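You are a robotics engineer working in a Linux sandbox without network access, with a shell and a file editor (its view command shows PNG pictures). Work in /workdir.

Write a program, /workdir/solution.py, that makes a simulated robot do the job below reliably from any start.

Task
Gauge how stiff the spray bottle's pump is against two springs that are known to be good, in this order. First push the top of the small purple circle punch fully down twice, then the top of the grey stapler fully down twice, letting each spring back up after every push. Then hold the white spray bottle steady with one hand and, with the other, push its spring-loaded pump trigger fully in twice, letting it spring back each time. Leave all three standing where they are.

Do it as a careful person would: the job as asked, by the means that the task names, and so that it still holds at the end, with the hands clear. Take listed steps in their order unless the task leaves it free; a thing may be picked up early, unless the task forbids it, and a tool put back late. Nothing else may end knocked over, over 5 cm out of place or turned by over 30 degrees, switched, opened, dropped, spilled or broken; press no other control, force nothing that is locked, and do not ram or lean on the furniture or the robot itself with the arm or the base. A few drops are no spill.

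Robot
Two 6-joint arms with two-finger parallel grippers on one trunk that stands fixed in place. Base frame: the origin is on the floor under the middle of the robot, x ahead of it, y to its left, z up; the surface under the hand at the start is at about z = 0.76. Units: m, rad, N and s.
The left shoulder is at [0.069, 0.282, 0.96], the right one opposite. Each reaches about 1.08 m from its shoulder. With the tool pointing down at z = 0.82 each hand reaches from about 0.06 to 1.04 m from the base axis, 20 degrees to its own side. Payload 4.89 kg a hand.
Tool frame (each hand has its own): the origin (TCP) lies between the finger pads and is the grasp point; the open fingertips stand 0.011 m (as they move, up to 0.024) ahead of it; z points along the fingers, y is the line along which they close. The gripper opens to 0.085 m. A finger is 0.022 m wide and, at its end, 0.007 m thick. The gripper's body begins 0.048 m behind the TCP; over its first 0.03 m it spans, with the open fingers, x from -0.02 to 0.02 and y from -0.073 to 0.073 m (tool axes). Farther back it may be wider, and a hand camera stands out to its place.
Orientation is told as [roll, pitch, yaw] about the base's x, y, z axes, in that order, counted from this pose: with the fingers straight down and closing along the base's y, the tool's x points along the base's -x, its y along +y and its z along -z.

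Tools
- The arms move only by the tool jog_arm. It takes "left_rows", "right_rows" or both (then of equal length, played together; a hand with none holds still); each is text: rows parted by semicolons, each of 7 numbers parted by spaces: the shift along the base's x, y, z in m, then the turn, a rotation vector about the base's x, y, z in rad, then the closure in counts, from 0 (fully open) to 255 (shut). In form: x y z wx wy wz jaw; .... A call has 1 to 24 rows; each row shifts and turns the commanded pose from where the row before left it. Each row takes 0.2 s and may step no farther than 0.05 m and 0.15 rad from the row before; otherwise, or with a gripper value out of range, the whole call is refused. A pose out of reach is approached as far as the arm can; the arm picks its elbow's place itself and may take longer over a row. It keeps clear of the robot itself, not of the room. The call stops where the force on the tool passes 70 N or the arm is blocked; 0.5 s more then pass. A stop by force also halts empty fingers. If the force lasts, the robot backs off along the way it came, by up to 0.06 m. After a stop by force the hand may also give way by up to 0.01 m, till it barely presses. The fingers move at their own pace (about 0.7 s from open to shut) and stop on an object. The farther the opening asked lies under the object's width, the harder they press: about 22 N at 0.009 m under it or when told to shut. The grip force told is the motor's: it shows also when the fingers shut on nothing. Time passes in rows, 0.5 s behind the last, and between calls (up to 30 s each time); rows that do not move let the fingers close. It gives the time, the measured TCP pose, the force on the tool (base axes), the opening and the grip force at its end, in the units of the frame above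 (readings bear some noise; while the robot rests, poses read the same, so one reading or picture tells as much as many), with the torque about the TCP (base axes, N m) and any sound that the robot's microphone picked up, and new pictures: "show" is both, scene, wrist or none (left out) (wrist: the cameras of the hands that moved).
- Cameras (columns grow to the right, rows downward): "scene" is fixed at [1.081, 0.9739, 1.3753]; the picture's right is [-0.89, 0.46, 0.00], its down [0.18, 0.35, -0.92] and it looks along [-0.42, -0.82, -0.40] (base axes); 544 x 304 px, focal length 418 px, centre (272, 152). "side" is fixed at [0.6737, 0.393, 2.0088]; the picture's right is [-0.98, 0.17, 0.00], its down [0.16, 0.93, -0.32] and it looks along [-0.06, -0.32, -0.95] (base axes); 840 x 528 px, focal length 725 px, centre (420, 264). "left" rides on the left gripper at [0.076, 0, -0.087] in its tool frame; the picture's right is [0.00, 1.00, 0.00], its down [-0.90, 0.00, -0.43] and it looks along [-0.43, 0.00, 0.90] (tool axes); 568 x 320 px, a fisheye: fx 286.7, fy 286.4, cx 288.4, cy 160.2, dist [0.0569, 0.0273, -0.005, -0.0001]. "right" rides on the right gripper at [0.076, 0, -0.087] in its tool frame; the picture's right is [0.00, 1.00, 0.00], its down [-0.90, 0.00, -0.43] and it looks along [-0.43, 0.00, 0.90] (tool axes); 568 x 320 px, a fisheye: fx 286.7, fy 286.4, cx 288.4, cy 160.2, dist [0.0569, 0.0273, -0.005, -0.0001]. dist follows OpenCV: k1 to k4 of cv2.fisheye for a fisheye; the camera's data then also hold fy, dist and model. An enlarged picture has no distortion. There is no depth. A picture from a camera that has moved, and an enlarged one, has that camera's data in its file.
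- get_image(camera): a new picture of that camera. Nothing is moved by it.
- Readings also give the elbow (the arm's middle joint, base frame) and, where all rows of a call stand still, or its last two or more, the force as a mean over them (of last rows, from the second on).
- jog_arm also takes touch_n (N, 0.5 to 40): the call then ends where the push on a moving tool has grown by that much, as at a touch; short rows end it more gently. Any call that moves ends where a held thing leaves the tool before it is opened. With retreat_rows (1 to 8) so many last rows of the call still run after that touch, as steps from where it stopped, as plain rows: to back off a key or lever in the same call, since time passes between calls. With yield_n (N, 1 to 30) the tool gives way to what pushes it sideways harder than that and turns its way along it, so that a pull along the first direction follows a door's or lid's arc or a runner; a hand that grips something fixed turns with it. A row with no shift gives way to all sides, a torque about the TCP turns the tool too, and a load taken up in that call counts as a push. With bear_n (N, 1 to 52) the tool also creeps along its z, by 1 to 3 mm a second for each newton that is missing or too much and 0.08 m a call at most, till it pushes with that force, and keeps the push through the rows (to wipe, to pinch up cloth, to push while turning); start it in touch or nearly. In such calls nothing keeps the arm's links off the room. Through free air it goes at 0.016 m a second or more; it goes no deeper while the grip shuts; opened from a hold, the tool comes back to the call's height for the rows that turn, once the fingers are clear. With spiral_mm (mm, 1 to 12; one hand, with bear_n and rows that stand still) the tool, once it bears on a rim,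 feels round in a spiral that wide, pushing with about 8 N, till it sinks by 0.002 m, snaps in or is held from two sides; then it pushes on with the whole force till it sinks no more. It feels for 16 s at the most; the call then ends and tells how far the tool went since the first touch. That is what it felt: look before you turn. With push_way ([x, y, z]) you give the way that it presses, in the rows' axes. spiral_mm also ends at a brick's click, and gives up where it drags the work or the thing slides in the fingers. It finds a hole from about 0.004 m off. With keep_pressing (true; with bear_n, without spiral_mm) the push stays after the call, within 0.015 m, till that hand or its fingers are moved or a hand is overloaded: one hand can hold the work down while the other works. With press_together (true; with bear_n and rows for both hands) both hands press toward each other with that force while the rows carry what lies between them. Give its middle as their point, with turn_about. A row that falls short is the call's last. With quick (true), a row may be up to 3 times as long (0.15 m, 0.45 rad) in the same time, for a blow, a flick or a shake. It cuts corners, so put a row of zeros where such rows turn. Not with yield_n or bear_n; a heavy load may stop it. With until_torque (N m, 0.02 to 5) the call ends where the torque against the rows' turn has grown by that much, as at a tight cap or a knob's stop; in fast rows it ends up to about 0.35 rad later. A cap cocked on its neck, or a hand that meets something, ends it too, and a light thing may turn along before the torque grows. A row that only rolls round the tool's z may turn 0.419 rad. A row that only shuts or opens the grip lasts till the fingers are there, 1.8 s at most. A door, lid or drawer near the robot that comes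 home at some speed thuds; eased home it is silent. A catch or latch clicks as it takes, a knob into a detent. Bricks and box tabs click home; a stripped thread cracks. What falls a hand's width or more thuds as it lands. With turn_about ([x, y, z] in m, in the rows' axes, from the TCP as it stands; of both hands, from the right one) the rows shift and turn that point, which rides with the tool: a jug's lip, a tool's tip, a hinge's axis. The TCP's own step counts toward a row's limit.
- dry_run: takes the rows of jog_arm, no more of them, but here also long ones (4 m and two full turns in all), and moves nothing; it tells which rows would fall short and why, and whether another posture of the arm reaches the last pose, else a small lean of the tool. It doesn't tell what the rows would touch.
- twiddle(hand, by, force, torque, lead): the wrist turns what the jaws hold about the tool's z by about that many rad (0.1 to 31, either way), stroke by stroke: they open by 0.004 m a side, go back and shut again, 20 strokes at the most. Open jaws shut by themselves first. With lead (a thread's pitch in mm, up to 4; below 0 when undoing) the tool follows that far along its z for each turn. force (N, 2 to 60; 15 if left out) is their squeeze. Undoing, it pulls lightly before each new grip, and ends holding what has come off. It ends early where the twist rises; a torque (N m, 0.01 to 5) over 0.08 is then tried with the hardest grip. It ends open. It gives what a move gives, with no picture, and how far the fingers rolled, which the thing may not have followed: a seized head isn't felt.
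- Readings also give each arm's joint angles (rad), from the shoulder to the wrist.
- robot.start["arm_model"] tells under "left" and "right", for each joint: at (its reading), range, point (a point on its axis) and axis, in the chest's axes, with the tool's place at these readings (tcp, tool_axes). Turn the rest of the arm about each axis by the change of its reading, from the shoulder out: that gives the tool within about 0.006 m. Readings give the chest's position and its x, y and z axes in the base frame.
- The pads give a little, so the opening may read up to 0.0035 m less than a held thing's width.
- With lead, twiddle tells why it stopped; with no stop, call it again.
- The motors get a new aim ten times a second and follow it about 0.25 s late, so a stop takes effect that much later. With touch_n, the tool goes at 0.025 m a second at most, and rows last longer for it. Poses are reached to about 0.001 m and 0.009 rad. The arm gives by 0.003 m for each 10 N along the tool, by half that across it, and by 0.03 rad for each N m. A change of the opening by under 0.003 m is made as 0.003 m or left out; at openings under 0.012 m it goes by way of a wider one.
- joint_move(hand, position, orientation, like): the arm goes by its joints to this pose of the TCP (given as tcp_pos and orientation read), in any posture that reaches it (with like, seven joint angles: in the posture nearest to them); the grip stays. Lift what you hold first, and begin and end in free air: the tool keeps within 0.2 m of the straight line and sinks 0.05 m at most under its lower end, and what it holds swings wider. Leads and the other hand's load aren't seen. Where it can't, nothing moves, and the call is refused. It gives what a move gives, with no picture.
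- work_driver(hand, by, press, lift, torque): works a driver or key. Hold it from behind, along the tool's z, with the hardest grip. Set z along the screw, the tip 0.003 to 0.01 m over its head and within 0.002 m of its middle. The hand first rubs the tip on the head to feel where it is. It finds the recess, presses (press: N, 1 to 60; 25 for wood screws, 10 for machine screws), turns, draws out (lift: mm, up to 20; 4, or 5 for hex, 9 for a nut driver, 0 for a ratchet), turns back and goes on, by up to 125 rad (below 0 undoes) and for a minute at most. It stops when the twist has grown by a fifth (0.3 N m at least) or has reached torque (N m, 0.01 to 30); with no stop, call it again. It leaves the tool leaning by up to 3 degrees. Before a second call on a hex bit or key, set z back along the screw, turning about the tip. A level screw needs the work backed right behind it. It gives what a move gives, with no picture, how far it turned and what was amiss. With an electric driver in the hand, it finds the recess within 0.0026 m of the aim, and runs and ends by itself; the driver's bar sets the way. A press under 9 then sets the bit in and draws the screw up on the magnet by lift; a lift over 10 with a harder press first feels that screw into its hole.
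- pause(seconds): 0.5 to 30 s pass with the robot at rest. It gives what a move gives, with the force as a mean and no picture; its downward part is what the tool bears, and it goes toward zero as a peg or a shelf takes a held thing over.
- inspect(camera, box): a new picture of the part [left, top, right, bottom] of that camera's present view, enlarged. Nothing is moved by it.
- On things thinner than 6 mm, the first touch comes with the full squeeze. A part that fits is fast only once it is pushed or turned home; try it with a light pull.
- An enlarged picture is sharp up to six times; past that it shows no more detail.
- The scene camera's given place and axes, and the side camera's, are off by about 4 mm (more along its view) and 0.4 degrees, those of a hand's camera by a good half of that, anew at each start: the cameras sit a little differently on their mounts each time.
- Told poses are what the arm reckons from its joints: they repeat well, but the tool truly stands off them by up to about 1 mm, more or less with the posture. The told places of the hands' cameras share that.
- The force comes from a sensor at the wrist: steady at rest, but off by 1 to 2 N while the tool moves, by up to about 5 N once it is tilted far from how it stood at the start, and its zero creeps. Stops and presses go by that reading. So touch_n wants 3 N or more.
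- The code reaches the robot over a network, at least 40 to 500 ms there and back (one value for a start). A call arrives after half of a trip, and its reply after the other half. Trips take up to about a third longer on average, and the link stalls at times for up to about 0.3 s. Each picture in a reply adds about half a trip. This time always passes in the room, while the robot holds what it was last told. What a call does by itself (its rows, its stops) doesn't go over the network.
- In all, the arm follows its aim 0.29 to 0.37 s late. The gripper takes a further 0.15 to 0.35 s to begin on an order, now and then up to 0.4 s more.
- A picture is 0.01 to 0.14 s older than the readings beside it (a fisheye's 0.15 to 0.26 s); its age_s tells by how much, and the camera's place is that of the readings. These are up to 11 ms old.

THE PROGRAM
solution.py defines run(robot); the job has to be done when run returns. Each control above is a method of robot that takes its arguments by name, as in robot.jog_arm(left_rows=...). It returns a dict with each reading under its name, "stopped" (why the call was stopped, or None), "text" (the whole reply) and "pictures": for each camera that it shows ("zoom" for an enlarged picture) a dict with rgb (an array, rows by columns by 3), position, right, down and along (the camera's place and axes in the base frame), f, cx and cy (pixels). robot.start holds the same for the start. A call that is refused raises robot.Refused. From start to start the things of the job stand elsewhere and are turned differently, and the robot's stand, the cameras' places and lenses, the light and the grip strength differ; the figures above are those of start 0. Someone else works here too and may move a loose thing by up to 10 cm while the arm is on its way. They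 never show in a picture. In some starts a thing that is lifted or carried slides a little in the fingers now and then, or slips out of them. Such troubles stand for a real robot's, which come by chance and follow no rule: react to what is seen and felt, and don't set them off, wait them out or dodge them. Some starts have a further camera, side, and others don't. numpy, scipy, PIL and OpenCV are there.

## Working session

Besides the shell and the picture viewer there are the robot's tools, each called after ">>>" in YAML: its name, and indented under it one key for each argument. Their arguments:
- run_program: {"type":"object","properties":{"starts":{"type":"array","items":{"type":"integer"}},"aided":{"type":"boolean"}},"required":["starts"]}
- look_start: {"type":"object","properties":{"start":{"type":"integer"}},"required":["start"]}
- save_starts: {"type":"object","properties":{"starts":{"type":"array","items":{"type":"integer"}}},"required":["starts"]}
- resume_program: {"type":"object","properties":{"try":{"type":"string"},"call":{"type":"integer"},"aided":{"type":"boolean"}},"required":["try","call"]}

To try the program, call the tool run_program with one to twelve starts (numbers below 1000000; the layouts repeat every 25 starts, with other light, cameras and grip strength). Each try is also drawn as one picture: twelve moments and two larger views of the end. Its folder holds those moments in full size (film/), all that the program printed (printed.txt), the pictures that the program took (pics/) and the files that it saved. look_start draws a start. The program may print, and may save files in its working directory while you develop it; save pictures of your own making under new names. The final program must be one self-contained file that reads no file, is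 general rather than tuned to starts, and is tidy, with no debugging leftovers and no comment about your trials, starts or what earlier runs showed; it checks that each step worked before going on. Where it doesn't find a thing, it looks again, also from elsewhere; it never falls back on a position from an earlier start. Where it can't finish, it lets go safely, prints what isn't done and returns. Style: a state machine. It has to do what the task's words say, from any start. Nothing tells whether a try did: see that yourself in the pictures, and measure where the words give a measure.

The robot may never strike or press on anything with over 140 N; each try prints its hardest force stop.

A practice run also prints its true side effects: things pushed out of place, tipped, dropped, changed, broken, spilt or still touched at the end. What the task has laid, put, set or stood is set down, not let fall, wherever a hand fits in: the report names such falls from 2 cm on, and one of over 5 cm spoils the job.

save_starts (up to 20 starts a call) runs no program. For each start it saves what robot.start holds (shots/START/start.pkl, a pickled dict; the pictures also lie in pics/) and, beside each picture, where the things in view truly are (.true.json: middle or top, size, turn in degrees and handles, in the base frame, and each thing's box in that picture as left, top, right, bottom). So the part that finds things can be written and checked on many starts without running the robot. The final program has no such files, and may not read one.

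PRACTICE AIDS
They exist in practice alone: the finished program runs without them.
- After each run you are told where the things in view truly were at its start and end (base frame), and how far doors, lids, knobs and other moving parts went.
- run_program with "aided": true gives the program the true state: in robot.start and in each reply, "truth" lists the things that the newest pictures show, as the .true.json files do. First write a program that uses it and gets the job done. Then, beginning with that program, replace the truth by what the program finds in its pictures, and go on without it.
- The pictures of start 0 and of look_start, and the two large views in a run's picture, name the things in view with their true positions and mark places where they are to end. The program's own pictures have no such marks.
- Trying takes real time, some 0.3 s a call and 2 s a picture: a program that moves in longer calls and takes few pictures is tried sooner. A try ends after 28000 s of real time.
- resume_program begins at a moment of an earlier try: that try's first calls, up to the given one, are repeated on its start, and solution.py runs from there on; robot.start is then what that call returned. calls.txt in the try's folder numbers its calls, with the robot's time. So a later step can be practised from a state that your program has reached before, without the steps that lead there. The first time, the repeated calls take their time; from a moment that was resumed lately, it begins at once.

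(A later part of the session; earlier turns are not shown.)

```bash
cd /workdir/dev; ls -la; cat p1_geom.py p2_things.py
```

```text
total 8828
drwxr-xr-x 2 agent agent    4096 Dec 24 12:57 .
drwxr-xr-x 7 agent agent    4096 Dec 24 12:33 ..
-rw-r--r-- 1 agent agent    1418 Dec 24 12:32 base0.py
-rw-r--r-- 1 agent agent     796 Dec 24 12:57 dbg.py
-rw-r--r-- 1 agent agent    1699 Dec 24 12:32 ex1.py
-rw-r--r-- 1 agent agent    1974 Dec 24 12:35 ex2.py
-rw-r--r-- 1 agent agent    1231 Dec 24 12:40 ex3.py
-rw-r--r-- 1 agent agent    2107 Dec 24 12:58 eyes_stub.py
-rw-r--r-- 1 agent agent     258 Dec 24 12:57 mk_aided.sh
-rw-r--r-- 1 agent agent    2340 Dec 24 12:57 p1_geom.py
-rw-r--r-- 1 agent agent    4307 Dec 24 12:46 p2_things.py
-rw-r--r-- 1 agent agent   10012 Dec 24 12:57 p3_arm.py
-rw-r--r-- 1 agent agent    6638 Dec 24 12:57 p4_plan.py
-rw-r--r-- 1 agent agent     666 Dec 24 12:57 p5_stub.py
-rw-r--r-- 1 agent agent    7250 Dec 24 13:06 p6_rig.py
-rw-r--r-- 1 agent agent   10731 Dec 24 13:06 p7_job.py
-rw-r--r-- 1 agent agent    1286 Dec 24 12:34 rect.py
-rw-r--r-- 1 agent agent 2544042 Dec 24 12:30 sc_a.png
-rw-r--r-- 1 agent agent 2741793 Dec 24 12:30 sc_b.png
-rw-r--r-- 1 agent agent 3156758 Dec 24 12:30 sd.png
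-rw-r--r-- 1 agent agent    1420 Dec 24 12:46 t_kin.py
-rw-r--r-- 1 agent agent     456 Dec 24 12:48 t_map.py
-rw-r--r-- 1 agent agent     439 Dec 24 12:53 t_n.py
-rw-r--r-- 1 agent agent    1150 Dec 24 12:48 t_plan.py
-rw-r--r-- 1 agent agent     287 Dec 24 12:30 tr.py
-rw-r--r-- 1 agent agent  468255 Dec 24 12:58 v.png
"""Gauge a spray bottle's pump against a circle punch and a stapler.

The three things are found by fitting shape models to the camera pictures. Hand poses and
paths come from a kinematic model of both arms. Each push goes in small steps until the
spring's end stop is felt. The class Job holds the state machine.

Units are m, rad and N; poses are 4 x 4 matrices in the robot's base frame.
"""
from dataclasses import dataclass
from itertools import product

import cv2
import numpy as np
from scipy import ndimage
from scipy.sparse.csgraph import dijkstra
from scipy.spatial import ConvexHull
from scipy.spatial.distance import cdist
from scipy.spatial.transform import Rotation

TABLE_Z = 0.76
CLUTTER_Z = TABLE_Z + 0.10      # the low things on the table all stay under this height
HANDS = ("left", "right")
OTHER = {"left": "right", "right": "left"}
X, Y, Z = np.eye(3)
OPEN, SHUT = 0.085, 0.0         # gripper openings
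PUSH_STEP, PUSH_LIMIT = 0.0017, 36.0


class Trouble(Exception):
    """A step did not work."""


# ---------------------------------------------------------------------------- geometry

def make_pose(position, axes=np.eye(3)):
    pose = np.eye(4)
    pose[:3, :3], pose[:3, 3] = axes, position
    return pose


def shifted(pose, shift):
    return make_pose(pose[:3, 3] + shift, pose[:3, :3])


def transform(pose, points):
    return points @ pose[:3, :3].T + pose[:3, 3]


def table_pose(place):
    """Pose of a thing that stands on the table at (x, y, yaw)."""
    return make_pose([place[0], place[1], TABLE_Z], Rotation.from_rotvec(place[2] * Z).as_matrix())


def tool_axes(heading, pitch, roll=0.0):
    """Axes of a tool that points along heading, pitch below level, and is rolled (degrees)."""
    turn = Rotation.from_euler("ZYZ", [heading, pitch - 90, roll], degrees=True)
    return turn.as_matrix() @ np.diag([-1.0, 1.0, -1.0])


def step_between(start, end):
    """Shift and rotation vector that lead from one pose to another."""
    turn = Rotation.from_matrix(end[:3, :3] @ start[:3, :3].T).as_rotvec()
    return np.r_[end[:3, 3] - start[:3, 3], turn]


def place_change(old, new):
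    """Distance and angle between two places (x, y, yaw)."""
    return np.hypot(*(new[:2] - old[:2])), abs((new[2] - old[2] + np.pi) % (2 * np.pi) - np.pi)


def dot(a, b):
    return np.sum(a * b, axis=-1)


# ---------------------------------------------------------------------------- the things

class Part:
    """A convex piece of a thing, with its colour (None if mixed). Corners are given in mm."""

    def __init__(self, name, colour, corners):
        self.name, self.colour = name, colour
        self.corners = np.array(corners, float) / 1000
        self.planes = np.unique(ConvexHull(self.corners).equations.round(5), axis=0)

    def distance(self, points):
        """Distance of points from the part; it errs on the short side near edges."""
        return (points @ self.planes[:, :3].T + self.planes[:, 3]).max(axis=-1)

    def ray_depth(self, origin, rays):
        """How far each ray goes before it enters the part (inf if it misses)."""
        slope = rays @ self.planes[:, :3].T
        slope[slope == 0] = 1e-12
        depth = -(self.planes[:, :3] @ origin + self.planes[:, 3]) / slope
        enter = np.where(slope < 0, depth, -np.inf).max(axis=1)
        leave = np.where(slope > 0, depth, np.inf).min(axis=1)
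        return np.where((enter < leave) & (enter > 0), enter, np.inf)


def prism(half_width, outline):
    """Corners of a side outline [(x, z), ...] drawn out along y."""
    return [(x, y, z) for x, z in outline for y in (-half_width, half_width)]


def rings(*sections, x=0.0):
    """Corners of level ellipses [(z, half length, half width), ...] stacked over (x, 0)."""
    return [(x + a * np.cos(t), b * np.sin(t), z)
            for z, a, b in sections for t in np.arange(16) * np.pi / 8]


@dataclass(eq=False)
class Thing:
    """Shape and spring of a thing. Its x points to the lever's free end or along the nozzle."""
    name: str
    parts: list
    colours: dict           # weight of each colour in the fit
    key: tuple              # a colour and a point that shows it from above
    push_point: np.ndarray
    push_way: np.ndarray
    stroke: float           # rough travel of the push point

    @property
    def corners(self):
        return np.vstack([part.corners for part in self.parts])


PUNCH = Thing(
    name="circle punch",
    parts=[
        Part("base", None, prism(27, [(-49, 0), (49, 0), (49, 28), (-49, 28)])),
        Part("lever", "purple", prism(25, [(-46, 31), (63, 44), (63, 50), (-46, 37)])),
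        Part("disc", "pale", [(x, y, z + 0.12 * (x - 34)) for x, y, z in
                              rings((44, 12.5, 12.5), (46.8, 12.5, 12.5), x=34)]),
    ],
    colours={"purple": 0.6, "pale": 0.4},
    key=("purple", np.array([0.0, 0.0, 0.042])),
    push_point=np.array([0.034, 0.0, 0.0465]), push_way=-Z, stroke=0.010)

STAPLER = Thing(
    name="stapler",
    parts=[
        Part("base", None, prism(19, [(-75, 0), (75, 0), (75, 9), (-75, 9)])),
        Part("hinge", None, prism(14, [(-68, 9), (-40, 9), (-40, 28), (-68, 28)])),
        Part("arm", "pale", prism(16.5, [(-68, 25), (62, 40), (62, 52), (-66, 37)])
             + prism(10, [(-72, 30), (67, 46), (60, 57), (30, 56), (-20, 50), (-66, 41)])),
    ],
    colours={"pale": 1.0},
    key=("pale", np.array([0.0, 0.0, 0.050])),
    push_point=np.array([0.043, 0.0, 0.0565]), push_way=-Z, stroke=0.014)

BOTTLE = Thing(
    name="spray bottle",
    parts=[
        Part("body", None, rings((0, 53.5, 29), (92, 53.5, 29))),
        Part("shoulder", "pale", rings((92, 53.5, 29), (112, 51, 28), (178, 14.5, 14))),
        Part("neck", "pale", rings((178, 13.5, 13.5), (207, 13.5, 13.5))),
        Part("collar", "green", rings((207, 16.5, 16.5), (227.5, 16.5, 16.5))),
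        Part("stem", "green", rings((227.5, 11, 11), (239, 11, 11))),
        Part("head", "pale", prism(12, [(-35, 257), (-27, 268), (44, 269), (44, 249), (10, 239),
                                        (-37, 238)])),
        Part("beak", "pale", prism(12, [(-40, 230), (-35, 226), (-17, 238), (-35, 257)])),
        Part("nozzle", "green", prism(8, [(44.5, 252), (58, 252), (58, 268), (44.5, 268)])),
        Part("trigger", "green", prism(7, [(32, 246), (41, 248), (47.5, 220), (40, 220)])),
        Part("trigger", "green", prism(7, [(40, 220), (47.5, 220), (45, 200), (38, 200)])),
    ],
    colours={"green": 0.55, "pale": 0.45},
    key=("green", np.array([0.051, 0.0, 0.266])),
    push_point=np.array([0.047, 0.0, 0.214]), push_way=-X, stroke=0.0115)

THINGS = (PUNCH, STAPLER, BOTTLE)
```

```bash
cd /workdir/dev; cat p3_arm.py p4_plan.py
```

```text
# ---------------------------------------------------------------------------- the arms

FINGERTIP = 0.024               # how far the shut fingertips stand ahead of the TCP


def hand_balls(opening):
    """Balls (x, y, z, radius) in the tool frame that cover a hand; the fingers come first."""
    gap = 500 * opening
    back = 13 * (opening / OPEN) ** 3
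    balls = []
    for side in (-1, 1):
        balls += [(x, side * (gap + out), z - back, radius) for x in (-5, 5)
                  for out, z, radius in ((1, 18, 6.5), (6, 9, 7.5), (6, -1, 7.5), (6, -11, 7.5))]
        balls += [(0, side * y, z, radius) for y, z, radius in (
            (gap + 8, -25 - back, 15), (gap + 22, -30 - back, 15), (20 + gap / 4, -48, 20),
            (37 + 0.6 * gap, -47 - 1.3 * back, 17), (54 + gap / 5, -65 - 1.5 * back, 17),
            (24, -82, 26))]
    balls += [(0, 0, -68, 22), (81, 0, -100, 24), (55, 0, -116, 12), (-41, 0, -103, 27),
              (0, 0, -122, 44), (0, 0, -155, 43), (0, 0, -190, 44)]
    return np.array(balls) / 1000


class Arm:
    """Kinematics of one arm, elbow up, on stacks of joint vectors or poses."""

    UPPER_ARM = slice(0, 10)    # index ranges in the result of balls()
    FOREARM = slice(10, 22)
    HAND = slice(32, None)
    FINGERS = slice(32, 61)

    def __init__(self, hand, start):
        model = start["arm_model"][hand]
        point, axis = np.array(model["point"]), np.array(model["axis"])
        in_plane = point - np.outer(point @ axis[1], axis[1])
        self.side = 1 if hand == "left" else -1
        self.base = point[0] + start["chest position"]
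        self.upper = np.linalg.norm(in_plane[3] - in_plane[1])
        self.fore = np.linalg.norm(in_plane[4] - in_plane[3])
        self.offset = abs((point[5] - point[0]) @ axis[1])
        self.wrist = abs((point[6] - point[5]) @ axis[5])
        self.tool = abs((model["tcp"] - point[5]) @ axis[6])
        limits = np.delete(np.array(model["range"]), 2, axis=0) + [0.06, -0.06]
        limits[2, 0] = 0.15                         # not quite stretched
        limits[4] = 0.28, np.pi - 0.28              # clear of the wrist's singular poses
        self.low, self.high = limits.T

    def allows(self, joints):
        return np.all((joints >= self.low) & (joints <= self.high), axis=-1)

    def chain(self, joints):
        """Elbow, the three wrist points, the inward hinge direction and the tool poses."""
        q = np.atleast_2d(joints).T[:, :, None]
        heading, lean = -self.side * q[0], q[1] + q[2] - q[3]
        swing, roll = self.side * (q[4] - np.pi / 2), -self.side * q[5]
        out = X * np.cos(heading) + Y * np.sin(heading)
        across = Y * np.cos(heading) - X * np.sin(heading)
        link = out * np.cos(lean) - Z * np.sin(lean)
        down = -Z * np.cos(lean) - out * np.sin(lean)
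        elbow = self.base + self.upper * (out * np.sin(q[1]) + Z * np.cos(q[1]))
        wrist1 = elbow + self.fore * (out * np.sin(q[1] + q[2]) + Z * np.cos(q[1] + q[2]))
        wrist2 = wrist1 - self.side * self.offset * across
        wrist3 = wrist2 + self.wrist * link
        level = across * np.cos(swing) - down * np.sin(swing)
        poses = np.tile(np.eye(4), (len(elbow), 1, 1))
        poses[:, :3, 0] = level * np.sin(roll) - link * np.cos(roll)
        poses[:, :3, 1] = level * np.cos(roll) + link * np.sin(roll)
        poses[:, :3, 2] = down * np.cos(swing) + across * np.sin(swing)
        poses[:, :3, 3] = wrist3 + self.tool * poses[:, :3, 2]
        return elbow, wrist1, wrist2, wrist3, -self.side * across, poses

    def forward(self, joints):
        return self.chain(joints)[-1]

    def inverse(self, poses):
        """Joint vectors for tool poses; a pose out of reach gives a stretched elbow."""
        tool_x, tool_z = poses[..., :3, 0], poses[..., :3, 2]
        centre = poses[..., :3, 3] - self.tool * tool_z - self.base
        sidestep = np.arcsin(np.minimum(self.offset / np.hypot(centre[..., 0], centre[..., 1]), 1))
        heading = (np.arctan2(centre[..., 1], centre[..., 0]) + self.side * sidestep)[..., None]
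        out = X * np.cos(heading) + Y * np.sin(heading)
        across = Y * np.cos(heading) - X * np.sin(heading)
        swing = np.arcsin(np.clip(dot(tool_z, across), -1, 1))
        lean = np.arctan2(-dot(tool_z, out), -tool_z[..., 2])
        link = out * np.cos(lean)[..., None] - Z * np.sin(lean)[..., None]
        wrist = centre - self.wrist * link
        far, high = dot(wrist, out), wrist[..., 2]
        cosine = (far**2 + high**2 - self.upper**2 - self.fore**2) / (2 * self.upper * self.fore)
        elbow = np.arccos(np.clip(cosine, -1, 1))
        shoulder = np.arctan2(far, high) - np.arctan2(self.fore * np.sin(elbow),
                                                      self.upper + self.fore * np.cos(elbow))
        roll = np.arctan2(dot(tool_x, np.cross(link, tool_z)), -dot(tool_x, link))
        return np.stack([-self.side * heading[..., 0], shoulder, elbow, shoulder + elbow - lean,
                         np.pi / 2 + self.side * swing, -self.side * roll], axis=-1)

    def balls(self, joints, opening):
        """Balls that cover the arm: their centres for each joint vector, and their radii."""
        elbow, wrist1, wrist2, wrist3, inward, poses = self.chain(joints)
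        link, tool_z = (wrist3 - wrist2) / self.wrist, poses[:, :3, 2]
        limbs = [(self.base + 0 * inward, self.base + 0.14 * inward, 2, 0.075),
                 (self.base + 0.138 * inward, elbow + 0.138 * inward, 8, 0.064),
                 (elbow + 0.15 * inward, elbow, 3, 0.066),
                 (elbow + 0.007 * inward, wrist1 + 0.007 * inward, 9, 0.05),
                 (wrist1 - 0.02 * inward, wrist2, 4, 0.048),
                 (wrist2 - 0.02 * link, wrist3, 4, 0.048),
                 (wrist3 - 0.02 * tool_z, wrist3 + 0.02 * tool_z, 2, 0.048)]
        hand = hand_balls(opening)
        centres = [np.linspace(a, b, count, axis=1) for a, b, count, _ in limbs]
        centres.append(hand[:, :3] @ poses[:, :3, :3].transpose(0, 2, 1) + poses[:, None, :3, 3])
        radii = [np.full(count, radius) for _, _, count, radius in limbs] + [hand[:, 3]]
        return np.concatenate(centres, axis=1), np.concatenate(radii)


def ball_gaps(centres, radii, other_centres, other_radii):
    """Least gap between each of several sets of balls and one other set."""
    gaps = (cdist(centres.reshape(-1, 3), other_centres) - other_radii).min(axis=1)
    return (gaps.reshape(centres.shape[:2]) - radii).min(axis=1)


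def clearance(arm, joints, opening, bottle, other=None, low=False, spare=None):
    """Least gap of an arm to the table's things, the bottle, the trunk, itself and other balls.

    With low, the fingers may go down to the table; spare names a part of the bottle to ignore.
    """
    centres, radii = arm.balls(joints, opening)
    floor = np.full(len(radii), CLUTTER_Z)
    floor[Arm.UPPER_ARM] = -np.inf
    if low:
        floor[Arm.FINGERS] = TABLE_Z
    floor = floor + 0.7 * np.maximum(centres[..., 0] - 0.95, 0)     # taller things at the back
    to_post = np.hypot(centres[..., 0] + 0.08, centres[..., 1]) - 0.045
    gaps = np.minimum(centres[..., 2] - floor, to_post)
    local = transform(np.linalg.inv(table_pose(bottle)), centres)
    near = (np.hypot(local[..., 0], local[..., 1]) < 0.2) & (local[..., 2] < 0.4)
    for part in BOTTLE.parts:
        if part.name != spare:
            gaps[near] = np.minimum(gaps[near], part.distance(local[near]))
    gaps = (gaps - radii).min(axis=1)
    for limb in (Arm.UPPER_ARM, Arm.FOREARM):
        apart = np.linalg.norm(centres[:, Arm.HAND, None] - centres[:, None, limb], axis=-1)
        gaps = np.minimum(gaps, (apart - radii[Arm.HAND, None] - radii[limb]).min(axis=(1, 2)))
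    return gaps if other is None else np.minimum(gaps, ball_gaps(centres, radii, *other))


def joint_line(arm, start, end, shift=0.035, turn=0.11):
    """Joint vectors along a straight line, spaced by at most this shift and turn of the tool."""
    poses = arm.forward(np.linspace(start, end, 11))
    steps = np.array([step_between(a, b) for a, b in zip(poses, poses[1:])])
    count = 10 * max(np.linalg.norm(steps[:, :3], axis=1).max() / shift,
                     np.linalg.norm(steps[:, 3:], axis=1).max() / turn)
    return np.linspace(start, end, int(count) + 2)


def plan_path(arm, start, goal, gap_at, rng):
    """Corner points of a short joint path that keeps clear, from a lazily checked road map."""
    ends = np.array([start, goal])
    end_gaps, end_points = gap_at(ends), arm.forward(ends)[:, :3, 3]

    def is_clear(joints):
        away = cdist(arm.forward(joints)[:, :3, 3], end_points)
        wanted = np.minimum((end_gaps - 0.003 + 0.1 * away).min(axis=1), 0.04)
        return gap_at(joints) > wanted

    if is_clear(joint_line(arm, start, goal, 0.015, 0.06)).all():
        return [goal]
    for spread in (0.15, 0.3, 0.5):
        blend = np.clip(rng.uniform(-0.4, 1.4, (250, 1)), 0, 1)
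        nodes = start + blend * (goal - start) + rng.normal(0, spread, (250, 6))
        nodes[:, 1] -= spread * 0.8                 # favour a raised arm
        nodes = nodes[arm.allows(nodes)]
        nodes = np.vstack([ends, nodes[is_clear(nodes)]])
        lengths = cdist(nodes, nodes, w=[1, 1, 0.5, 0.2, 0.2, 0.05]) + 0.05
        checked = set()
        for _ in range(250):
            _, before = dijkstra(lengths, indices=0, return_predecessors=True)
            if before[1] < 0:
                break
            route = [1]
            while route[0] != 0:
                route.insert(0, before[route[0]])
            for a, b in zip(route, route[1:]):
                if (a, b) not in checked:
                    if not is_clear(joint_line(arm, nodes[a], nodes[b], 0.015, 0.06)).all():
                        lengths[a, b] = lengths[b, a] = 0
                        break
                    checked.add((a, b))
            else:
                return list(nodes[route[1:]])
    raise Trouble("no clear path for the arm")


# ---------------------------------------------------------------------------- hand poses

ROLLS = (-165, -135, -90, -45, 0, 45, 90, 135, 165)
HEAD_WIDTH = 0.024


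@dataclass(eq=False)
class Stance:
    """How a hand meets a thing: tool poses in the thing's frame, in the order of approach."""
    hand: str
    poses: np.ndarray
    cost: float
    opening: float = SHUT
    joints: np.ndarray = None


def touching_pose(thing, axes):
    """Tool pose in a thing's frame where the shut fingers just touch its push point."""
    corners = np.array([(x, side * y, z) for x in (-0.011, 0.011) for side in (-1, 1)
                        for y, z in ((0.006, FINGERTIP), (0.012, 0.015), (0.012, 0.0))]) @ axes.T
    lead = corners @ thing.push_way
    spot = np.average(corners, axis=0, weights=np.exp(lead / 0.005))
    spot += thing.push_way * (lead.max() - spot @ thing.push_way)
    return make_pose(thing.push_point - spot, axes)


def top_stances(hand, thing):
    """Ways to push a lever from above; poses: high, hovering, ready, pushed."""
    leans = [(0, 0)] + list(product(range(0, 360, 45), (12, 24, 36)))
    for (heading, lean), roll in product(leans, range(0, 360, 45)):
        touch = touching_pose(thing, tool_axes(heading, 90 - lean, roll))
        shifts = (0.24 * Z, 0.07 * Z, 0.008 * Z, -thing.stroke * Z)
        yield Stance(hand, np.array([shifted(touch, s) for s in shifts]), (lean / 20) ** 2)


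def trigger_stances(hand):
    """Ways to push the trigger, from the front or the side; poses: away, ready, pushed."""
    for aside, pitch, roll in product(np.arange(-105, 106, 7.5), (18, 24, 32, 42, 54), ROLLS):
        axes = tool_axes(180 + aside, pitch, roll)
        touch = touching_pose(BOTTLE, axes)
        shifts = (0.02 * X - 0.07 * axes[:, 2], 0.012 * X, -(BOTTLE.stroke + 0.003) * X)
        cost = (aside / 70) ** 2 + ((pitch - 24) / 40) ** 2 + 0.3 * (roll % 90 == 45)
        yield Stance(hand, np.array([shifted(touch, s) for s in shifts]), cost)


def hold_stances(hand):
    """Ways to hold the bottle by the flat sides of its head; poses: away, near, holding."""
    for pitch, roll in product((18, 24, 32, 45, 60, 75, 90, 100), (0, 180)):
        axes = tool_axes(0, pitch, roll)
        grip = make_pose([-0.010, 0, 0.258], axes)
        poses = np.array([shifted(grip, -back * axes[:, 2]) for back in (0.13, 0.055, 0)])
        yield Stance(hand, poses, ((pitch - 75) / 70) ** 2, OPEN)


def tightness(gaps, roomy):
    """Cost of small gaps: none from roomy on, endless where it is too tight."""
    return np.where(gaps > 0.15 * roomy, 3 * np.maximum(1 - gaps / roomy, 0) ** 2, np.inf)


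def workable(arm, stances, place, bottle, roomy, low=False, spare=None):
    """Those stances that the arm can take at this place, rated and sorted, best first."""
    stances = list(stances)
    joints = arm.inverse(table_pose(place) @ np.array([stance.poses for stance in stances]))
    found = []
    for stance, q in zip(stances, joints):
        if not arm.allows(q).all() or np.abs(np.diff(q, axis=0)).max() > 1.2:
            continue
        way_in = np.vstack([q[:-1], (q[0] + q[1]) / 2])
        gap = min(clearance(arm, way_in, stance.opening, bottle, low=low).min() + 0.004,
                  clearance(arm, q[-1], stance.opening, bottle, low=low, spare=spare)[0])
        stretch = max(0.6 - q[:, 2].min(), 0) / 0.45
        swing = max(np.abs(q[:, 4] - np.pi / 2).max() - 0.9, 0) / 0.5
        stance.cost += tightness(gap, roomy) + stretch**2 + swing**2 + 0.03 * q[-1, 5] ** 2
        stance.joints = q
        if np.isfinite(stance.cost):
            found.append(stance)
    return sorted(found, key=lambda stance: stance.cost)


def plan_top_push(arms, thing, place, bottle):
    """The best stance of either hand for pushing a lever down."""
    stances = [stance for hand in HANDS for stance in
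               workable(arms[hand], top_stances(hand, thing), place, bottle, 0.035, low=True)]
    if not stances:
        raise Trouble(f"no hand can get at the {thing.name}")
    return min(stances, key=lambda stance: stance.cost + 0.3 * (stance.hand == "right"))


def plan_pumping(arms, place):
    """The best stances for holding the bottle and for pushing its trigger, or None."""
    best_cost, best = np.inf, None
    for hand in HANDS:
        pusher = OTHER[hand]
        holds = workable(arms[hand], hold_stances(hand), place, place, 0.015)
        pushes = workable(arms[pusher], trigger_stances(pusher), place, place, 0.012,
                          spare="trigger")[:250]
        if not pushes:
            continue
        push_balls = arms[pusher].balls(np.vstack([push.joints for push in pushes]), SHUT)
        push_costs = np.array([push.cost for push in pushes])
        for hold in holds:
            if hold.cost + push_costs[0] >= best_cost:
                break
            centres, radii = arms[hand].balls(hold.joints[-1], HEAD_WIDTH)
            gaps = ball_gaps(*push_balls, centres[0], radii).reshape(len(pushes), -1).min(axis=1)
            costs = hold.cost + push_costs + tightness(gaps, 0.03)
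            if costs.min() < best_cost:
                best_cost, best = costs.min(), (hold, pushes[costs.argmin()])
    return best


def plan_carry(arms, start, end):
    """The best stance for holding the bottle at one place that also serves at another."""
    choices = []
    for hand in HANDS:
        for hold in workable(arms[hand], hold_stances(hand), start, start, 0.015):
            for there in workable(arms[hand], [Stance(hand, hold.poses, 0, OPEN)], end, end, 0.015):
                if abs(there.joints[-1, 5] - hold.joints[-1, 5]) < 2.6:
                    choices.append((hold.cost + there.cost, hold))
    return min(choices, key=lambda choice: choice[0])[1] if choices else None


def plan_nearer_place(arms, places):
    """A spot close to an awkwardly placed bottle where both hands can work on it."""
    start = places[BOTTLE]
    way = places[PUNCH][:2] - start[:2]             # the strip up to the punch is free
    to_far_arm = max((arm.base[:2] - start[:2] for arm in arms.values()), key=np.linalg.norm)
    facing = (np.arctan2(to_far_arm[1], to_far_arm[0]) - start[2] + np.pi) % (2 * np.pi) - np.pi
    for size in range(1, 8):
        shift = min(0.03 * size, max(np.linalg.norm(way) - 0.18, 0)) * way / np.linalg.norm(way)
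        place = start + np.r_[shift, np.clip(facing, -0.3 * size, 0.3 * size)]
        pair = plan_pumping(arms, place)
        if pair and pair[0].cost + pair[1].cost < 2.5 and plan_carry(arms, start, place):
            return place
    raise Trouble("the hands cannot both get at the spray bottle")
```

```bash
cd /workdir/dev; cat p5_stub.py p6_rig.py eyes_stub.py dbg.py mk_aided.sh
```

```text
import pickle
class View:
    def __init__(self, hand, picture, balls):
        self.hand, self.picture, self.balls = hand, picture, balls
    def project(self, P):
        c=self.picture
        d=P-c['position']; x=d@c['right']; y=d@c['down']; z=d@c['along']
        r=np.hypot(x,y); th=np.arctan2(r,z); k=c['dist']; t2=th*th
        td=th*(1+t2*(k[0]+t2*(k[1]+t2*(k[2]+t2*k[3])))); s=td/np.maximum(r,1e-9)
        return np.stack([c['cx']+c['f']*x*s,c['cy']+c['fy']*y*s],-1)
    def box_round(self, points):
        uv=self.project(points); lo=np.clip(uv.min(0)-14,0,[538,290]); hi=np.clip(uv.max(0)+14,lo+30,[568,320])
        return [int(v) for v in (*lo,*hi)]
# ---------------------------------------------------------------------------- the robot

def rows_text(steps, opening):
    jaw = round(255 * (1 - opening / OPEN))
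    return ";".join(" ".join(f"{value:.5f}" for value in step) + f" {jaw}" for step in steps)


class Rig:
    """The robot's controls and its latest readings."""

    def __init__(self, robot):
        self.robot = robot
        self.readings = dict(robot.start)
        self.arms = {hand: Arm(hand, robot.start) for hand in HANDS}
        self.opening = dict.fromkeys(HANDS, OPEN)
        self.rng = np.random.default_rng(0)

    def pose(self, hand):
        turn = Rotation.from_euler("xyz", self.readings[f"{hand}_orientation"]).as_matrix()
        return make_pose(self.readings[f"{hand}_tcp_pos"], turn @ tool_axes(0, 90))

    def joints(self, hand):
        return self.arms[hand].inverse(self.pose(hand))

    def width(self, hand):
        return self.readings[f"{hand}_grip_width"]

    def force(self, hand):
        return np.array(self.readings.get(f"{hand}_mean force") or self.readings[f"{hand}_ft_force"])

    def balls(self, hand):
        centres, radii = self.arms[hand].balls(self.joints(hand), min(self.width(hand), OPEN))
        return centres[0], radii

    def jog(self, steps, **options):
        """Play steps {hand: rows}; tells why the motion stopped early, or None."""
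        for first in range(0, len(next(iter(steps.values()))), 24):
            rows = {f"{hand}_rows": rows_text(own[first:first + 24], self.opening[hand])
                    for hand, own in steps.items()}
            reply = self.robot.jog_arm(**rows, **options)
            self.take_readings(reply)
            if reply["stopped"]:
                return reply["stopped"]
        return None

    def take_readings(self, reply):
        self.readings = {name: value for name, value in self.readings.items() if "mean" not in name}
        self.readings.update(reply)

    def rest(self):
        self.take_readings(self.robot.pause(seconds=0.6))

    def set_opening(self, hand, opening):
        if opening != self.opening[hand]:
            self.opening[hand] = opening
            self.jog({hand: np.zeros((7, 6))})

    def glide(self, hand, target, pace=0.025, **options):
        """Move a hand straight to a pose, by pace per row, and check that it got there."""
        for _ in range(3):
            step = step_between(self.pose(hand), target)
            shift, turn = np.linalg.norm(step[:3]), np.linalg.norm(step[3:])
            if shift < 0.0015 and turn < 0.015:
                return
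            count = int(max(shift / pace, turn / (4 * pace))) + 1
            if self.jog({hand: np.tile(step / count, (count, 1))}, **options):
                raise Trouble(f"the {hand} hand met something on its way")
        step = step_between(self.pose(hand), target)
        if np.linalg.norm(step[:3]) > 0.005 or np.linalg.norm(step[3:]) > 0.04:
            raise Trouble(f"the {hand} hand did not reach its pose")

    def travel(self, hand, target, bottle):
        """Move a hand to a pose on a path clear of the bottle and of the other arm."""
        arm, other = self.arms[hand], self.balls(OTHER[hand])

        def gap_at(joints):
            return clearance(arm, joints, self.opening[hand], bottle, other)

        goal = arm.inverse(target)
        if not arm.allows(goal) or gap_at(goal)[0] < 0:
            raise Trouble(f"the {hand} hand's goal is blocked")
        for corner in plan_path(arm, self.joints(hand), goal, gap_at, self.rng):
            poses = arm.forward(joint_line(arm, self.joints(hand), corner))
            if self.jog({hand: [step_between(a, b) for a, b in zip(poses, poses[1:])]}):
                raise Trouble(f"the {hand} arm was stopped on its way")
            if np.linalg.norm(step_between(self.pose(hand), poses[-1])[:3]) > 0.02:
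                raise Trouble(f"the {hand} arm fell short on its way")
        self.glide(hand, target)

    def view(self, hand):
        picture = self.robot.get_image(camera=hand)["pictures"][hand]
        return View(hand, picture, [self.balls(each) for each in HANDS])

    def enlarged(self, view, points):
        """A sharper view of the region round these points."""
        box = view.box_round(points)
        picture = self.robot.inspect(camera=view.hand, box=box)["pictures"]["zoom"]
        return View(view.hand, picture, [self.balls(each) for each in HANDS])


# ---------------------------------------------------------------------------- pushing a spring

@dataclass
class Push:
    """What one full push felt like."""
    travel: float
    end_force: float
    stiffness: float


def read_push(depths, forces, stroke):
    """The Push that these readings show, or None while the end stop has not been felt."""
    depths, forces = np.array(depths), np.array(forces)
    free = np.flatnonzero(forces < 1.0)
    first = free[-1] + 1 if len(free) else 0
    at_stop = np.flatnonzero(depths > depths[-1] - 0.001)[0]
    if first >= at_stop or forces[-1] - forces[at_stop] < 5.0:
        return None
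    travel = depths[-1] - (depths[first] + depths[max(first - 1, 0)]) / 2
    if travel < 0.6 * stroke:
        return None
    spring = slice(first + (at_stop - first) // 3, at_stop)
    if spring.stop - spring.start < 2:
        spring = slice(first, at_stop + 1)
    slope, offset = np.polyfit(depths[spring], forces[spring], 1)
    return Push(travel, offset + slope * depths[-1], slope)


def push_spring(rig, hand, way, reach, stroke, holder=None):
    """Push along way in small steps up to the end stop, then go back the same way.

    A holding hand leans against the push so that what it holds stays still, and the depth
    is counted from that hand.
    """
    hands = [hand, holder] if holder else [hand]
    rig.rest()
    zero, origin = rig.force(hand), {each: rig.pose(each) for each in hands}
    tip_at_start = transform(origin[hand], FINGERTIP * Z)
    made = {each: [] for each in hands}
    depths, forces, push = [0.0], [0.0], None
    while push is None and depths[-1] < reach and forces[-1] < PUSH_LIMIT and len(depths) < 50:
        made[hand].append(np.r_[PUSH_STEP * way, 0, 0, 0])
        if holder:
            drift = step_between(rig.pose(holder), origin[holder])
            made[holder].append(np.r_[0.8 * np.clip(drift[:2], -0.002, 0.002), 0, 0, 0, 0])
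        if rig.jog({each: [made[each][-1], *np.zeros((2, 6))] for each in hands}):
            raise Trouble(f"the {hand} hand was stopped while pushing")
        tip = transform(rig.pose(hand), FINGERTIP * Z)
        if holder:
            tip = transform(origin[holder] @ np.linalg.inv(rig.pose(holder)), tip)
        depths.append((tip - tip_at_start) @ way)
        forces.append((zero - rig.force(hand)) @ way)
        push = read_push(depths, forces, stroke)
        if 'heard' in rig.readings['text']: DBG('sound at',len(depths)-1)
    rig.jog({each: -np.array(made[each][::-1]) for each in hands})
    rig.rest()
    DBG('depth',np.round(np.array(depths)*1000,1).tolist()); DBG('force',np.round(forces,1).tolist())
    if holder: DBG('holder made',np.round(np.sum(made[holder],0)[:3]*1000,1),'drift',np.round(drift*1000,1))
    return push, abs((zero - rig.force(hand)) @ way) < 2.0


    def truth(self):
        T={t['name']:t for t in self.rig.robot.last_truth}
        out={}
        if 'spray bottle' in T:
            b=T['spray bottle']; y=np.radians(b['yaw']+180)
            out[BOTTLE]=np.array([b['centre'][0]-0.002*np.cos(y),b['centre'][1]-0.002*np.sin(y),y])
        if 'stapler' in T: b=T['stapler']; out[STAPLER]=np.array([*b['centre'][:2],np.radians(b['yaw']+180)])
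        elif 'stapler arm' in T: b=T['stapler arm']; y=np.arctan2(b['axis'][1],b['axis'][0])-np.pi/2; out[STAPLER]=np.array([b['pivot'][0]+0.059*np.cos(y),b['pivot'][1]+0.059*np.sin(y),y])
        if 'circle punch' in T: b=T['circle punch']; out[PUNCH]=np.array([*b['centre'][:2],np.radians(b['yaw']-90)])
        elif 'punch lever' in T: b=T['punch lever']; y=np.arctan2(b['axis'][1],b['axis'][0])-np.pi/2; out[PUNCH]=np.array([b['pivot'][0]+0.039*np.cos(y),b['pivot'][1]+0.039*np.sin(y),y])
        for t,p in out.items():
            if t in self.places and place_change(self.places[t],p)[0]>0.01: print('MOVED',t.name,self.places[t],p,self.rig.readings['clock'])
        return out
    def record(self,tag,view):
        self.places.update(self.truth())
        self.nrec=getattr(self,'nrec',0)+1
        pickle.dump(dict(tag=tag,hand=view.hand,picture=view.picture,balls=view.balls,places={t.name:p for t,p in self.places.items()}),open('rec%02d.pkl'%self.nrec,'wb'))
    def find_things(self):
        self.go_to_lookout(LOOKOUTS[0])
        if self.places and all(len(p)==2 for p in self.pushes.values()): return
        views=[]
        for h in HANDS:
            views.append(self.rig.view(h)); self.record('wide',views[-1])
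        for t in THINGS:
            for v in views:
                self.record('zoom '+t.name,self.rig.enlarged(v,transform(table_pose(self.places[t]),t.corners)))
    def look_again(self,thing,hand):
        old=dict(self.places)
        self.record('near '+thing.name,self.rig.view(hand))
        self.record('idle '+thing.name,self.rig.view(OTHER[hand]))
        for t in THINGS:
            if place_change(old[t],self.places[t])[0]>0.012: raise Moved(t.name+' moved')
def DBG(*a):
    def f(x):
        if isinstance(x,Stance):
            z=x.poses[-1][:3,2]; return '%s hd%4.0f pit%3.0f q=%s c%.2f'%(x.hand,np.degrees(np.arctan2(z[1],z[0])),np.degrees(-np.arcsin(z[2])),np.round(x.joints[-1],2),x.cost)
        return x
    print('#',*map(f,a))
class Spy:
    def __init__(s,r): s.r=r; s.start=r.start; s.Refused=r.Refused; s.last_truth=r.start.get('truth',[])
    def __getattr__(s,n):
        def call(**k):
            o=getattr(s.r,n)(**k)
            if o.get('pictures') and 'truth' in o: s.last_truth=o['truth']
            for line in o['text'].split('\n'):
                if any(w in line for w in ('short','stopped','sound','reach','heard')): print('#!',n,line[:250])
            return o
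        return call
_run=run
def run(robot): _run(Spy(robot))
cd /workdir/dev
python3 - <<'P'
r=lambda f:open(f).read()
open('../solution.py','w').write(r('p1_geom.py')+r('p2_things.py')+r('p3_arm.py')+r('p4_plan.py')+r('p5_stub.py')+r('p6_rig.py')+r('p7_job.py').replace('    #EYES\n',r('eyes_stub.py'))+r('dbg.py'))
P
```

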